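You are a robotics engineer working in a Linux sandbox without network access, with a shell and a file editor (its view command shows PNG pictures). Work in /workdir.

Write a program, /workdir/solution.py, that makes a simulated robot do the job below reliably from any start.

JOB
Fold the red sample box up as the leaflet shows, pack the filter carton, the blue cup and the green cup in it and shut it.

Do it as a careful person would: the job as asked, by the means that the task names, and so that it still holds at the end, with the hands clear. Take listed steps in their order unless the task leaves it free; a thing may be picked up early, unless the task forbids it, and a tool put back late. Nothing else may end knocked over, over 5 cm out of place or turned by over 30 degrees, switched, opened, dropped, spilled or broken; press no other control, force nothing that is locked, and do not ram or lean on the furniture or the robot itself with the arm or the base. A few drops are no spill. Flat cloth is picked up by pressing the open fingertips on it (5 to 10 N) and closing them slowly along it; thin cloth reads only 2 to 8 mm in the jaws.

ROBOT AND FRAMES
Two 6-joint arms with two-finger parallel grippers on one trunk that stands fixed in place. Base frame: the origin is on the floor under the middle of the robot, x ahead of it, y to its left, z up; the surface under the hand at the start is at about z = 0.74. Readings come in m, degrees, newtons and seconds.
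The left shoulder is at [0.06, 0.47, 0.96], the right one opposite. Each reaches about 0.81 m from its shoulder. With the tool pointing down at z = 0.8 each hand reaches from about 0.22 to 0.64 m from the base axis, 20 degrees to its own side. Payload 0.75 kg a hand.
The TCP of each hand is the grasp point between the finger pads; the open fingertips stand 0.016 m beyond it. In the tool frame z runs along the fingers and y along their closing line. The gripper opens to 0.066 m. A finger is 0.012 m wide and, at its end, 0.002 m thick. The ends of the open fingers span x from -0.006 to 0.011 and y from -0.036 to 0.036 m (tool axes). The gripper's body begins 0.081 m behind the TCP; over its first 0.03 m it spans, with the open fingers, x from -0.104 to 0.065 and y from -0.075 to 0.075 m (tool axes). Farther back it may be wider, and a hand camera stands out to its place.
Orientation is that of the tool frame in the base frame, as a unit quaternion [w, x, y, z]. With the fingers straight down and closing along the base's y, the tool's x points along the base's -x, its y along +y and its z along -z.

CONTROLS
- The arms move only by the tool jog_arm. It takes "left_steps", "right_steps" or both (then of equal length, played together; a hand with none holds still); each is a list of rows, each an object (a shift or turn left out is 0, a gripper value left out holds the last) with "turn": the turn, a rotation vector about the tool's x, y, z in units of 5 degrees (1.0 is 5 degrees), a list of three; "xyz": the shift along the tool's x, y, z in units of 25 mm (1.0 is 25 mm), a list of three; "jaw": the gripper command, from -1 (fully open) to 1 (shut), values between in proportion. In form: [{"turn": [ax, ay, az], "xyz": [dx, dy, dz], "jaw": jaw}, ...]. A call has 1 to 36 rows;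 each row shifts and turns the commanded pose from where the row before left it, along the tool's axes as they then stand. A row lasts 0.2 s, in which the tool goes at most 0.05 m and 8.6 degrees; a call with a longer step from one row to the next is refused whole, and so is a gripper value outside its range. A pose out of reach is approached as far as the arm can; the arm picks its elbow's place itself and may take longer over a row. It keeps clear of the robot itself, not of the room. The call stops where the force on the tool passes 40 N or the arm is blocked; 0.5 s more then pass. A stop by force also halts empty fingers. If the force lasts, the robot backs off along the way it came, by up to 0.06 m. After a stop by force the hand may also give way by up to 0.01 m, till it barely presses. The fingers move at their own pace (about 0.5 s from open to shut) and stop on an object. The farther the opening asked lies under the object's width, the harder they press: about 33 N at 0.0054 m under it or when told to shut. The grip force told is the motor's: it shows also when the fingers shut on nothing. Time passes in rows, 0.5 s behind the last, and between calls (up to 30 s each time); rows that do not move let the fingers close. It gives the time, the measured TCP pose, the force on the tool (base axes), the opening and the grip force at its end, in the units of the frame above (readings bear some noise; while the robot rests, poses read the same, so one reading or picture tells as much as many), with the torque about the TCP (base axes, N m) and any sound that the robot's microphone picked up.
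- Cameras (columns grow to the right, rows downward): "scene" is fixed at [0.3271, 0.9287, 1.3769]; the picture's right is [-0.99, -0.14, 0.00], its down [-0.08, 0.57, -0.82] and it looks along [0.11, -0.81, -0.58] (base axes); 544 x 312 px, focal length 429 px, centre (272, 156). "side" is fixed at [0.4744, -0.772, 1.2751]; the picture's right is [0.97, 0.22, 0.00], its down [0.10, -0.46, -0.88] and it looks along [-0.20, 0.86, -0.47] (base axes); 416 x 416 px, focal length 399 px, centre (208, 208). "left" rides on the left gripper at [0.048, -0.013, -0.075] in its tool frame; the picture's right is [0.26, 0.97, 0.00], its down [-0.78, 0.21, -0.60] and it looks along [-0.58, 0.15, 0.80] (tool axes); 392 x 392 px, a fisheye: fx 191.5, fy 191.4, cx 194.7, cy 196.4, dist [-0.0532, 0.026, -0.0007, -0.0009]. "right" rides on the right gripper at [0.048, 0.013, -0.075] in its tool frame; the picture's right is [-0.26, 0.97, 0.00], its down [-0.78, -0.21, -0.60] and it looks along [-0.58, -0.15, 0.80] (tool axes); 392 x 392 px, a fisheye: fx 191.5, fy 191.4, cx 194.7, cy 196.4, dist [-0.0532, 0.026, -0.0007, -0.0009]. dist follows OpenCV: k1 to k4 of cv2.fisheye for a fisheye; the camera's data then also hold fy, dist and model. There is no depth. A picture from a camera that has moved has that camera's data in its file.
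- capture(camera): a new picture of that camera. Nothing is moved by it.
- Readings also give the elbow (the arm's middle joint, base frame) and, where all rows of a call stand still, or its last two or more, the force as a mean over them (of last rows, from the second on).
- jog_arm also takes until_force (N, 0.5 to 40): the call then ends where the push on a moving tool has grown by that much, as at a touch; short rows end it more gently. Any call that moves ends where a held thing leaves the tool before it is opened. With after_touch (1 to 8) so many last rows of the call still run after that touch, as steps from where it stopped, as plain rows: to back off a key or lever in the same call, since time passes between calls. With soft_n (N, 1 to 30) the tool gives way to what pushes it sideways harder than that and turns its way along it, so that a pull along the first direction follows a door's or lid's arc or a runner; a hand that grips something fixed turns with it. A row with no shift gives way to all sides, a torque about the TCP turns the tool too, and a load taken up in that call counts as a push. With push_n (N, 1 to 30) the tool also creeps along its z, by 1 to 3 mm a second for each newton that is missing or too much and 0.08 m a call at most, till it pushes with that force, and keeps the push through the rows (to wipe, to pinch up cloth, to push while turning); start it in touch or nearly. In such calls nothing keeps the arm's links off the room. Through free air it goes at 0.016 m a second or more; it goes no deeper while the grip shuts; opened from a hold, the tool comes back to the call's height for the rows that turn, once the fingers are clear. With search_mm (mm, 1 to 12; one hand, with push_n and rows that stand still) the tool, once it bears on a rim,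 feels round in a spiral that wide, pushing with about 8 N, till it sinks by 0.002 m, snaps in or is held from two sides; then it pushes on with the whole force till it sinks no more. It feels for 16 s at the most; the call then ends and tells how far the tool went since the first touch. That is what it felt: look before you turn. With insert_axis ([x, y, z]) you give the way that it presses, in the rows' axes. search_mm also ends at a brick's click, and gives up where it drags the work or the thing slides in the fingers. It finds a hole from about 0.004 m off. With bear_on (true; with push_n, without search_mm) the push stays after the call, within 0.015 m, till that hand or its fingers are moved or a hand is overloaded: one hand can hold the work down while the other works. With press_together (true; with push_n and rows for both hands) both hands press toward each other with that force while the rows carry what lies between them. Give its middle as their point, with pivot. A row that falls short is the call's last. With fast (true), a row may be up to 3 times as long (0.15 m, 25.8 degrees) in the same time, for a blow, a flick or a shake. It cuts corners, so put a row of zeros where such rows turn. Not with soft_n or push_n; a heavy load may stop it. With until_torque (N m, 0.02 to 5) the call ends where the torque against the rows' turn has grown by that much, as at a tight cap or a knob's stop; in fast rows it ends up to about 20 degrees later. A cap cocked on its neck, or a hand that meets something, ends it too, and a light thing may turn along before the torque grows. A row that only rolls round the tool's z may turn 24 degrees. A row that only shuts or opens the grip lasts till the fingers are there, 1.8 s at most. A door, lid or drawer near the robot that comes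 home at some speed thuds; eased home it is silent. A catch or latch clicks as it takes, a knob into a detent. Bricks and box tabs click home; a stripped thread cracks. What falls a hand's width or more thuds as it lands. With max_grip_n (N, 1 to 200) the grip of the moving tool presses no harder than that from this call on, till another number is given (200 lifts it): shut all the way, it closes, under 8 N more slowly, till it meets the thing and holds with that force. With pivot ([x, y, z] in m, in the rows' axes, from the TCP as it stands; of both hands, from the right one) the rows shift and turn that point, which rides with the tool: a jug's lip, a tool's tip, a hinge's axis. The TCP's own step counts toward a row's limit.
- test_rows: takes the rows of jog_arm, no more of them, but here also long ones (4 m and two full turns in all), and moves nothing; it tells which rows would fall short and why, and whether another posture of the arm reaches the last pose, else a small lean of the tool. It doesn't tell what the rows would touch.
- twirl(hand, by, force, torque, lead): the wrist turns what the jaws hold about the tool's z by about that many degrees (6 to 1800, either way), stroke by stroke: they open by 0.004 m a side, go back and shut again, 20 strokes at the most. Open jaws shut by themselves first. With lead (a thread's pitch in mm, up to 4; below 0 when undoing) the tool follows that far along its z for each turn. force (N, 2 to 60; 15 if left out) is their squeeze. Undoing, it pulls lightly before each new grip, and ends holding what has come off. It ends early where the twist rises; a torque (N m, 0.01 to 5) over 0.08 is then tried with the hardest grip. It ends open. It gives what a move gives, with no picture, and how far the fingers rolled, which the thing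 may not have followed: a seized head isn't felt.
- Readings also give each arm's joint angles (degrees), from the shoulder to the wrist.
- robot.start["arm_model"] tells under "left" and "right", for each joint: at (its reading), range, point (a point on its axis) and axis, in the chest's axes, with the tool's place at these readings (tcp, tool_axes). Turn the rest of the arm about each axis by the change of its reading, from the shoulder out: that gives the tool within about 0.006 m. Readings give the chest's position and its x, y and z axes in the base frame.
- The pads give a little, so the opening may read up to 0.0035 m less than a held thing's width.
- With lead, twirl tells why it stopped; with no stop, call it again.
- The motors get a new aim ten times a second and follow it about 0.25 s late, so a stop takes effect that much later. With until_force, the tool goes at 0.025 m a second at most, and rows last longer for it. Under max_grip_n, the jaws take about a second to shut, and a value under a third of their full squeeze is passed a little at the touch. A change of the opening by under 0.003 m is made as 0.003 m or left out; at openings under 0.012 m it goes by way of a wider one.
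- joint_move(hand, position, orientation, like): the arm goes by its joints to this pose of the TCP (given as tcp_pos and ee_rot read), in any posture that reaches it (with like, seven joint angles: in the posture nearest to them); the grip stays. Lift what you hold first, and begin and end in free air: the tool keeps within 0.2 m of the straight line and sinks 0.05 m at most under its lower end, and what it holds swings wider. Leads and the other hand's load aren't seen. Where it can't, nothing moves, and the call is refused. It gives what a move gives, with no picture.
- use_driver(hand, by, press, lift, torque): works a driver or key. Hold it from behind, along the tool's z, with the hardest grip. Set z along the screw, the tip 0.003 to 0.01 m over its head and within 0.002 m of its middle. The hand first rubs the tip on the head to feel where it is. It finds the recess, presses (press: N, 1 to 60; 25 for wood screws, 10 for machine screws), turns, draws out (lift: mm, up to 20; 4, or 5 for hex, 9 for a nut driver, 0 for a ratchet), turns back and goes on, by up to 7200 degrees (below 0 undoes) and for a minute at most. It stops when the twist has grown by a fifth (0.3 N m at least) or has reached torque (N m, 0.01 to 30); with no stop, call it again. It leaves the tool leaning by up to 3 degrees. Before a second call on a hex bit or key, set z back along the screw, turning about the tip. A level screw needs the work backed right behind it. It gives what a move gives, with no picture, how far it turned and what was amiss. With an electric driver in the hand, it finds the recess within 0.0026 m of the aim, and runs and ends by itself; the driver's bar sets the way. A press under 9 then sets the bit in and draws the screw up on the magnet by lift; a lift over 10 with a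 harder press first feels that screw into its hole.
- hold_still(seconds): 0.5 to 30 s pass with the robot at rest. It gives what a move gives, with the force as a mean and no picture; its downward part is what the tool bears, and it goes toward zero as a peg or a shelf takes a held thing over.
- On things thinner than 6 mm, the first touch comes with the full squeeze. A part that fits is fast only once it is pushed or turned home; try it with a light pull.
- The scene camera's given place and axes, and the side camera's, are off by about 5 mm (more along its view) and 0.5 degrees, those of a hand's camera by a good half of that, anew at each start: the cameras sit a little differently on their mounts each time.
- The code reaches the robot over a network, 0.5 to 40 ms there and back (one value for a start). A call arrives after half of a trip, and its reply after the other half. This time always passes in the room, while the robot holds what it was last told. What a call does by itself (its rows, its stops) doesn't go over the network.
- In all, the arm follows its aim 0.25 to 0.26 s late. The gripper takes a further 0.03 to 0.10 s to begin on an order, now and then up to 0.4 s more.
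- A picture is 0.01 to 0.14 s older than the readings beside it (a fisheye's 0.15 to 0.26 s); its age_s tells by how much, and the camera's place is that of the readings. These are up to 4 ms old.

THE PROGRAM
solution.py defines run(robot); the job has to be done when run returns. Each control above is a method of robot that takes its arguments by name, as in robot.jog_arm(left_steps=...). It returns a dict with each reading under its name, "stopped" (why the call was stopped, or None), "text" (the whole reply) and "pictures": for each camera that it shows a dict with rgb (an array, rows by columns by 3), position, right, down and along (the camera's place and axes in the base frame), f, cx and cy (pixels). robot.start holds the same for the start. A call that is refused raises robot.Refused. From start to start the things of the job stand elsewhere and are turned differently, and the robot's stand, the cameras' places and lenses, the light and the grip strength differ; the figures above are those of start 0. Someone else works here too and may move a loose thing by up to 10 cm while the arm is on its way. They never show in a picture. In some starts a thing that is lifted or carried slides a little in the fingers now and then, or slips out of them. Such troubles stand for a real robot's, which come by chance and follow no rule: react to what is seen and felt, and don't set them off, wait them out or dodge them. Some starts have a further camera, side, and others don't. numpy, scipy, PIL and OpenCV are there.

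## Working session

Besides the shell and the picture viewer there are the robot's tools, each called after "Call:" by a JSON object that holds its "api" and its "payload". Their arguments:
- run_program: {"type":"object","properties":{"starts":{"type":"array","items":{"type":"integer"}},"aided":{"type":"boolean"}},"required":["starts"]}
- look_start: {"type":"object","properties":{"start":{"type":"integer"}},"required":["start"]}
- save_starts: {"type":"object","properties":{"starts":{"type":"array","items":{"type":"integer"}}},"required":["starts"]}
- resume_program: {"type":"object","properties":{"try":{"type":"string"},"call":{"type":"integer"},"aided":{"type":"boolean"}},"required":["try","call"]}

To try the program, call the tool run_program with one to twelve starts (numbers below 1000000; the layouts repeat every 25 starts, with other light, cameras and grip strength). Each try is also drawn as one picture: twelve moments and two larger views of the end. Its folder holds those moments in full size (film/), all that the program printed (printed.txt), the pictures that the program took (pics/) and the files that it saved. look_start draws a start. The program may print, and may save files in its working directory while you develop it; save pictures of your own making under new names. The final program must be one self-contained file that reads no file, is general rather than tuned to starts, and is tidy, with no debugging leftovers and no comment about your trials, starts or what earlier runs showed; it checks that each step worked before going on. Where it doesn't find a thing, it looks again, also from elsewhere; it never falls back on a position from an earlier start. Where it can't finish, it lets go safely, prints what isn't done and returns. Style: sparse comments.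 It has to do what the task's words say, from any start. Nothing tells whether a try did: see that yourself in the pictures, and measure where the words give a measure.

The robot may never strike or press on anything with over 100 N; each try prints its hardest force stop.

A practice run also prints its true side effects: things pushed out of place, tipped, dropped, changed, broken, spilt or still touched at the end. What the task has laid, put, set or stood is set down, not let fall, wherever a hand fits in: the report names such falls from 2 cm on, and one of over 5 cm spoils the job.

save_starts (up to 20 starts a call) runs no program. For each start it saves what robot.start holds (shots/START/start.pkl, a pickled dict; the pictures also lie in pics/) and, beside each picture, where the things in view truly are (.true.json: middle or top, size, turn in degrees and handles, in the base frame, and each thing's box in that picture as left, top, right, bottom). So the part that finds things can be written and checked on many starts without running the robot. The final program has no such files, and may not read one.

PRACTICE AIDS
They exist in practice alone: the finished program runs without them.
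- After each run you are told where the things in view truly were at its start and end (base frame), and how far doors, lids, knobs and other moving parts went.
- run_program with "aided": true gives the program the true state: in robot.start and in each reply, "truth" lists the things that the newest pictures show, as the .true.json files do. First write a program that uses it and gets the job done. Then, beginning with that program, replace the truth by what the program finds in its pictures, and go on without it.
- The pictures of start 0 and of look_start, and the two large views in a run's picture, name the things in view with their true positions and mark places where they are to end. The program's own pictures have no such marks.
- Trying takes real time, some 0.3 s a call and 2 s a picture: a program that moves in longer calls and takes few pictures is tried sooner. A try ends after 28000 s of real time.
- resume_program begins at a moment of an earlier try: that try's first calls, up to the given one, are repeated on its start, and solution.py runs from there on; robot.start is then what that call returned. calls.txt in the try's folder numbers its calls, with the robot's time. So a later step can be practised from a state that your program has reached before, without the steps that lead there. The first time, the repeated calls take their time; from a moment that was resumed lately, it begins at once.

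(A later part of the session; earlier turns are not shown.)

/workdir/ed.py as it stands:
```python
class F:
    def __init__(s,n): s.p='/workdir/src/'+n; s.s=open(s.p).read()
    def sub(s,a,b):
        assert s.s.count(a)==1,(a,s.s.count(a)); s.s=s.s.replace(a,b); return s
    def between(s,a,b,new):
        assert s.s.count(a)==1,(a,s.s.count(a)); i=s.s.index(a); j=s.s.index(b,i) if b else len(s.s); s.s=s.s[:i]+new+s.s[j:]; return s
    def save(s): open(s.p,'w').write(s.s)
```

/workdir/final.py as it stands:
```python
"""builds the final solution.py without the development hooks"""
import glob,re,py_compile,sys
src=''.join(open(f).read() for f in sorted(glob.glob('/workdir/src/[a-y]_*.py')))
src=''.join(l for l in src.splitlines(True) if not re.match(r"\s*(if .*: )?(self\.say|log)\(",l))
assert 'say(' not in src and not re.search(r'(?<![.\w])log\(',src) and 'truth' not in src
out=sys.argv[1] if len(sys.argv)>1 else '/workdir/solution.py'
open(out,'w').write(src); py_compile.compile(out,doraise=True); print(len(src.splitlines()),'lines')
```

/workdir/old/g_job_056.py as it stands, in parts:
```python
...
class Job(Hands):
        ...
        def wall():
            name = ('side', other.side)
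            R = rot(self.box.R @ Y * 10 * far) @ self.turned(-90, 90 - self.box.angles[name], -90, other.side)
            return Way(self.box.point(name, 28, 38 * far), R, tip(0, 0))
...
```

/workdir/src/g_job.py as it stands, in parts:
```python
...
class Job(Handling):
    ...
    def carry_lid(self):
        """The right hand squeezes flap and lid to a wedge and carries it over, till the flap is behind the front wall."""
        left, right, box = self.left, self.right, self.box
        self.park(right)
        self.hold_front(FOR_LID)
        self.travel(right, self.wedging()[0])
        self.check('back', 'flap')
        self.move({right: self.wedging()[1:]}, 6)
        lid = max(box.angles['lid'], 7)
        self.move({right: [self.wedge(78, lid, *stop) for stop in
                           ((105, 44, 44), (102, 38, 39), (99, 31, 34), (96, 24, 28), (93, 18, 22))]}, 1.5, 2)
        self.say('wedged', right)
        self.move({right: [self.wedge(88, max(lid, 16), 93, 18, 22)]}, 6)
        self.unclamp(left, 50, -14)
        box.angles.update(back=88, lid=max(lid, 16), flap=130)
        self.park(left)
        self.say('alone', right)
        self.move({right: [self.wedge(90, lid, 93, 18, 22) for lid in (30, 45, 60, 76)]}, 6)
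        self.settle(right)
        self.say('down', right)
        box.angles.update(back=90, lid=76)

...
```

```bash
cd /workdir; cat src/z_dev.py | head -150
```

```text
# ================================================================ development harness
import pickle, base64, zlib, time, io, traceback
LOG = open('log.txt', 'w'); REC = []; TRUTH = {}; JOB = []; FAULTS = {}
def log(*a):
    f = lambda x: np.round(x, 1).tolist() if isinstance(x, (np.ndarray, float, np.floating)) else x
    print(*[f(x) for x in a], file=LOG, flush=True)
SHORT = {'front wall': 'front', 'wall top': 'top', 'inner wall': 'inner', 'back wall': 'back', 'lid': 'lid', 'lid flap': 'flap'}
for _n, _s in SIGN.items():
    SHORT.update({_n + ' side': ('side', _s), _n + ' front ear': ('front ear', _s), _n + ' back ear': ('back ear', _s), _n + ' lid wing': ('wing', _s)})
def wrap(a): return (a + 180) % 360 - 180
def abbr(k): return k if isinstance(k, str) else ''.join(w[0] for w in k[0].split()) + 'LR'[k[1] < 0]
class Proxy:
    def __init__(s, r, n=0, names=None): s.r, s.n, s.start, s.Refused = r, n, r.start, r.Refused; s.note(r.start); s.start_names = names or list(r.start['pictures'])
    def note(s, rep):
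        s.t = rep.get('time_s', getattr(s, 't', 0))
        for t in rep.get('truth') or []: TRUTH[t['name']] = dict(t, n=s.n)
    def __getattr__(s, k):
        def f(**a):
            if k == 'joint_move': log('align', a['hand'], [f.name for f in traceback.extract_stack()][-5:-2], *([JOB[0].__dict__[a['hand']].q - JOB[0].__dict__[a['hand']].aim] if JOB else []))
            s.n += 1; rep = getattr(s.r, k)(**a); s.note(rep); s.last = rep
            if rep.get('stopped'): log('STOP', rep['stopped'][:150])
            if rep.get('heard'): log('HEARD', rep['heard'])
            if 'out of reach' in rep.get('text', ''): log('SHORT', s.n, [f.name for f in traceback.extract_stack()][-5:-2], re.findall(r'(\w+) hand out of reach.*\((row.*)', rep['text']), len(a.get('left_steps') or a.get('right_steps') or []))
            return rep
        return f
def true_angles(): return {SHORT[n[15:]]: t['now'] for n, t in TRUTH.items() if n[15:] in SHORT and 'now' in t}
def true_pose():
    b = TRUTH['red sample box']; return vec(b['centre'][0] * 1000, b['centre'][1] * 1000, wrap(b['yaw'] + 90))
def freeze(o):
    class P(pickle.Pickler):
        def persistent_id(s, x):
            if isinstance(x, Proxy): return 'robot'
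            if isinstance(x, type) and globals().get(x.__name__) is x and x.__module__ == Proxy.__module__: return 'class ' + x.__name__
    f = io.BytesIO(); P(f).dump(o); return base64.b64encode(zlib.compress(f.getvalue())).decode()
def thaw(txt, robot):
    class U(pickle.Unpickler):
        def persistent_load(s, k): return robot if k == 'robot' else globals()[k[6:]]
    return U(io.BytesIO(zlib.decompress(base64.b64decode(txt)))).load()
class Dev(Job):
    gauge = np.zeros(3); tag = ''; in_hand = None
    holder = property(lambda s: s.__dict__.get('_h', s.left), lambda s, v: s.__dict__.__setitem__('_h', v))
    def say(s, tag, *arms):
        a = true_angles(); o = []
        for arm in arms:
            at = arm.at; p, R = arm.pose(arm.aim); o += [arm.name[0], 'aim', s.box.local(p + R @ at), 'err', (arm.where(at) - p - R @ at) @ s.box.R, 'F', (arm.force @ s.box.R).round(), 'w', round(arm.width, 1)]
        d = true_pose() + s.gauge - s.box.pose if TRUTH else np.zeros(3); b = TRUTH.get('red sample box', {})
        ch = {k: v for k, v in a.items() if abs(v - s.__dict__.setdefault('said', {}).get(k, 0)) > 0.6}; s.said.update(ch)
        log(f'[{s.robot.t:.0f}]', tag, *o, ' '.join(f'{abbr(k)}={v:.0f}' for k, v in ch.items()), *(['box', d.round()] if abs(d).max() > 1.5 else []), *(['tilt', b.get('tilt'), b['centre'][2]] if b.get('tilt') else []))
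        for key in FAULTS:
            if key in (tag, f'{s.step}{tag}'):
                FAULTS[key] -= 1
                if FAULTS[key] == 0: raise Failed('INJECTED ' + key)
    record = True; step = 0
    def errors(s):
        if not TRUTH: return []
        e = s.box.pose - true_pose() - s.gauge; e[:2] = e[:2] @ s.box.R[:2, :2]; a = true_angles(); o = ['err', e]
        o += [f'{abbr(k)}={v:.0f}({a[k]:.0f})' for k, v in s.box.angles.items() if k in a and (abs(v - a[k]) > 6 or k in s.unsure)]
        for n, i in s.items.items():
            d = None if i.pose is None else i.pose[:2] - vec(*TRUTH[n]['centre'][:2]) * 1000 - s.gauge[:2] if n in TRUTH else np.zeros(2)
            if d is None or abs(d).max() > 7: o += [n[:5], d, i.error]
        return o
    def look(s, *a, **k):
        s.unsure = a; s.tag = [f.name for f in traceback.extract_stack() if f.name not in ('look', 'check')][-1]
        try: d = super().look(*a, **k)
        except Failed: log(f'[{s.robot.t:.0f}] LOST', s.tag, *s.errors()); raise
        log(f'[{s.robot.t:.0f}] look', s.tag, f'd={d:.0f}', *(s.errors() or [s.box.pose, *[f'{abbr(k)}={s.box.angles[k]:.0f}' for k in a]])); return d
    def work(s, first=0, last=99, marks=True):
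        items = s.items; s.items = {n: Item(n) for n in SIZES}
        for n, i in s.items.items(): i.pose = items[n].pose if n in items and items[n].pose is not None else np.zeros(3)
        steps = list(s.steps()); s.items = items
        for i, (what, *step) in enumerate(steps):
            if first <= i <= last:
                if marks: s.mark(str(i))
                s.step = i; log('STEP', i, what); s.ensure(*step); s.say('done')
        s.mark(str(last + 1))
    def picture(s, name):
        camera = super().picture(name)
        if s.record: REC.append(dict(q=[a.q for a in s.arms], cam=name, tag=s.tag, camera=dict(camera.__dict__), truth=dict(TRUTH), angles=true_angles(), pose=true_pose() + s.gauge if TRUTH else None, belief=(s.box.pose.copy(), dict(s.box.angles)), gaps=[a.width for a in s.arms], unsure=s.__dict__.get('unsure'), offsets=[a.offsets for a in s.arms], gauge=s.gauge, time=s.robot.t, items={n: i.pose for n, i in s.items.items()}))
        return camera
    def snap(s, tag): s.tag = tag; s.pictures()
    def survey(s):
        s.tag = 'survey'; s.unsure = ()
        if DROP_SIDE(s.robot.start): s.fixed.pop('side', None); s.lens.pop('side', None); log('NO SIDE')
        super().survey()
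        if TRUTH: s.gauge = s.box.pose - true_pose(); log('gauge', s.gauge, *s.errors())
    def mark(s, name):
        log('MARK', name, s.robot.n)
        for c in s.lens.values(): c.rgb = np.zeros_like(c.rgb)
        open(f'state_{name}.txt', 'w').write(repr((s.robot.n, freeze((s.__dict__, TRUTH)), s.robot.start_names)))
def DROP_SIDE(start): return int(start['pictures']['scene']['rgb'].sum()) % 2
def run(robot):
    t0 = time.time(); job = None
    global STATE, STAGE
    if STATE:
        STATE, STAGE = STATE[min(STATE, key=lambda t: abs(t - robot.start['time_s']))]
        robot = Proxy(robot, STATE[0], STATE[2]); job = Test.__new__(Test); d, T = thaw(STATE[1], robot); job.__dict__.update(d); T.update(TRUTH); TRUTH.update(T)
    else: job = Test(Proxy(robot))
    JOB.append(job)
    try: job.test(STAGE)
    except Exception: log(*[l.strip()[:160] for l in traceback.format_exc().split('\n') if 'File' in l and 'line' in l or 'Error' in l or 'Failed' in l or 'Refused' in l][1:]); job.snap('error')
    finally:
        pickle.dump(REC, open('rec.pkl', 'wb')); log('END', job.robot.n, job.robot.t, 'real', round(time.time() - t0))
```

```bash
cd /workdir && python3 - <<'EOF'
from ed import F
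F('g_job.py').sub('"""The right hand squeezes flap and lid to a wedge and carries it over, till the flap is behind the front wall."""',
 '"""The right hand squeezes flap and lid to a wedge and carries it over, the flap behind the front wall."""').save()
EOF
python3 final.py && cp solution.py old/final_094.py && awk 'length>120' solution.py | wc -l && grep -n -i -E "trial|start [0-9]|debug|truth|open\(|print\(" solution.py
```

```text
1764 lines
0
287:        trial = np.r_[0, 0, 0, camera.R @ turn]
288:        inner, outer = sample(seen, camera.project(pairs, trial))
291:            best, move = score, trial
786:        for trial, bonus in ((stayed, 8), (moved, 0)):
787:            fits, misses = track(sights, trial, unsure, span)
789:                best, found = fits - misses / 2 + bonus, trial
1762:        print(f'Gave up ({trouble}). Not done:', '; '.join(dict.fromkeys(undone)))
1764:        print('The box is folded, packed and shut.')
```

```bash
cd /workdir && sed -i 's/\btrial\b/guess/g' src/b_box.py && sed -i 's/\btrial\b/candidate/g' src/d_track.py && python3 final.py && cp solution.py old/final_094.py && grep -n -E "\bguess\b|candidate" solution.py; awk 'length>120' solution.py | wc -l
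```

```text
1764 lines
287:        guess = np.r_[0, 0, 0, camera.R @ turn]
288:        inner, outer = sample(seen, camera.project(pairs, guess))
291:            best, move = score, guess
786:        for candidate, bonus in ((stayed, 8), (moved, 0)):
787:            fits, misses = track(sights, candidate, unsure, span)
789:                best, found = fits - misses / 2 + bonus, candidate
0
```

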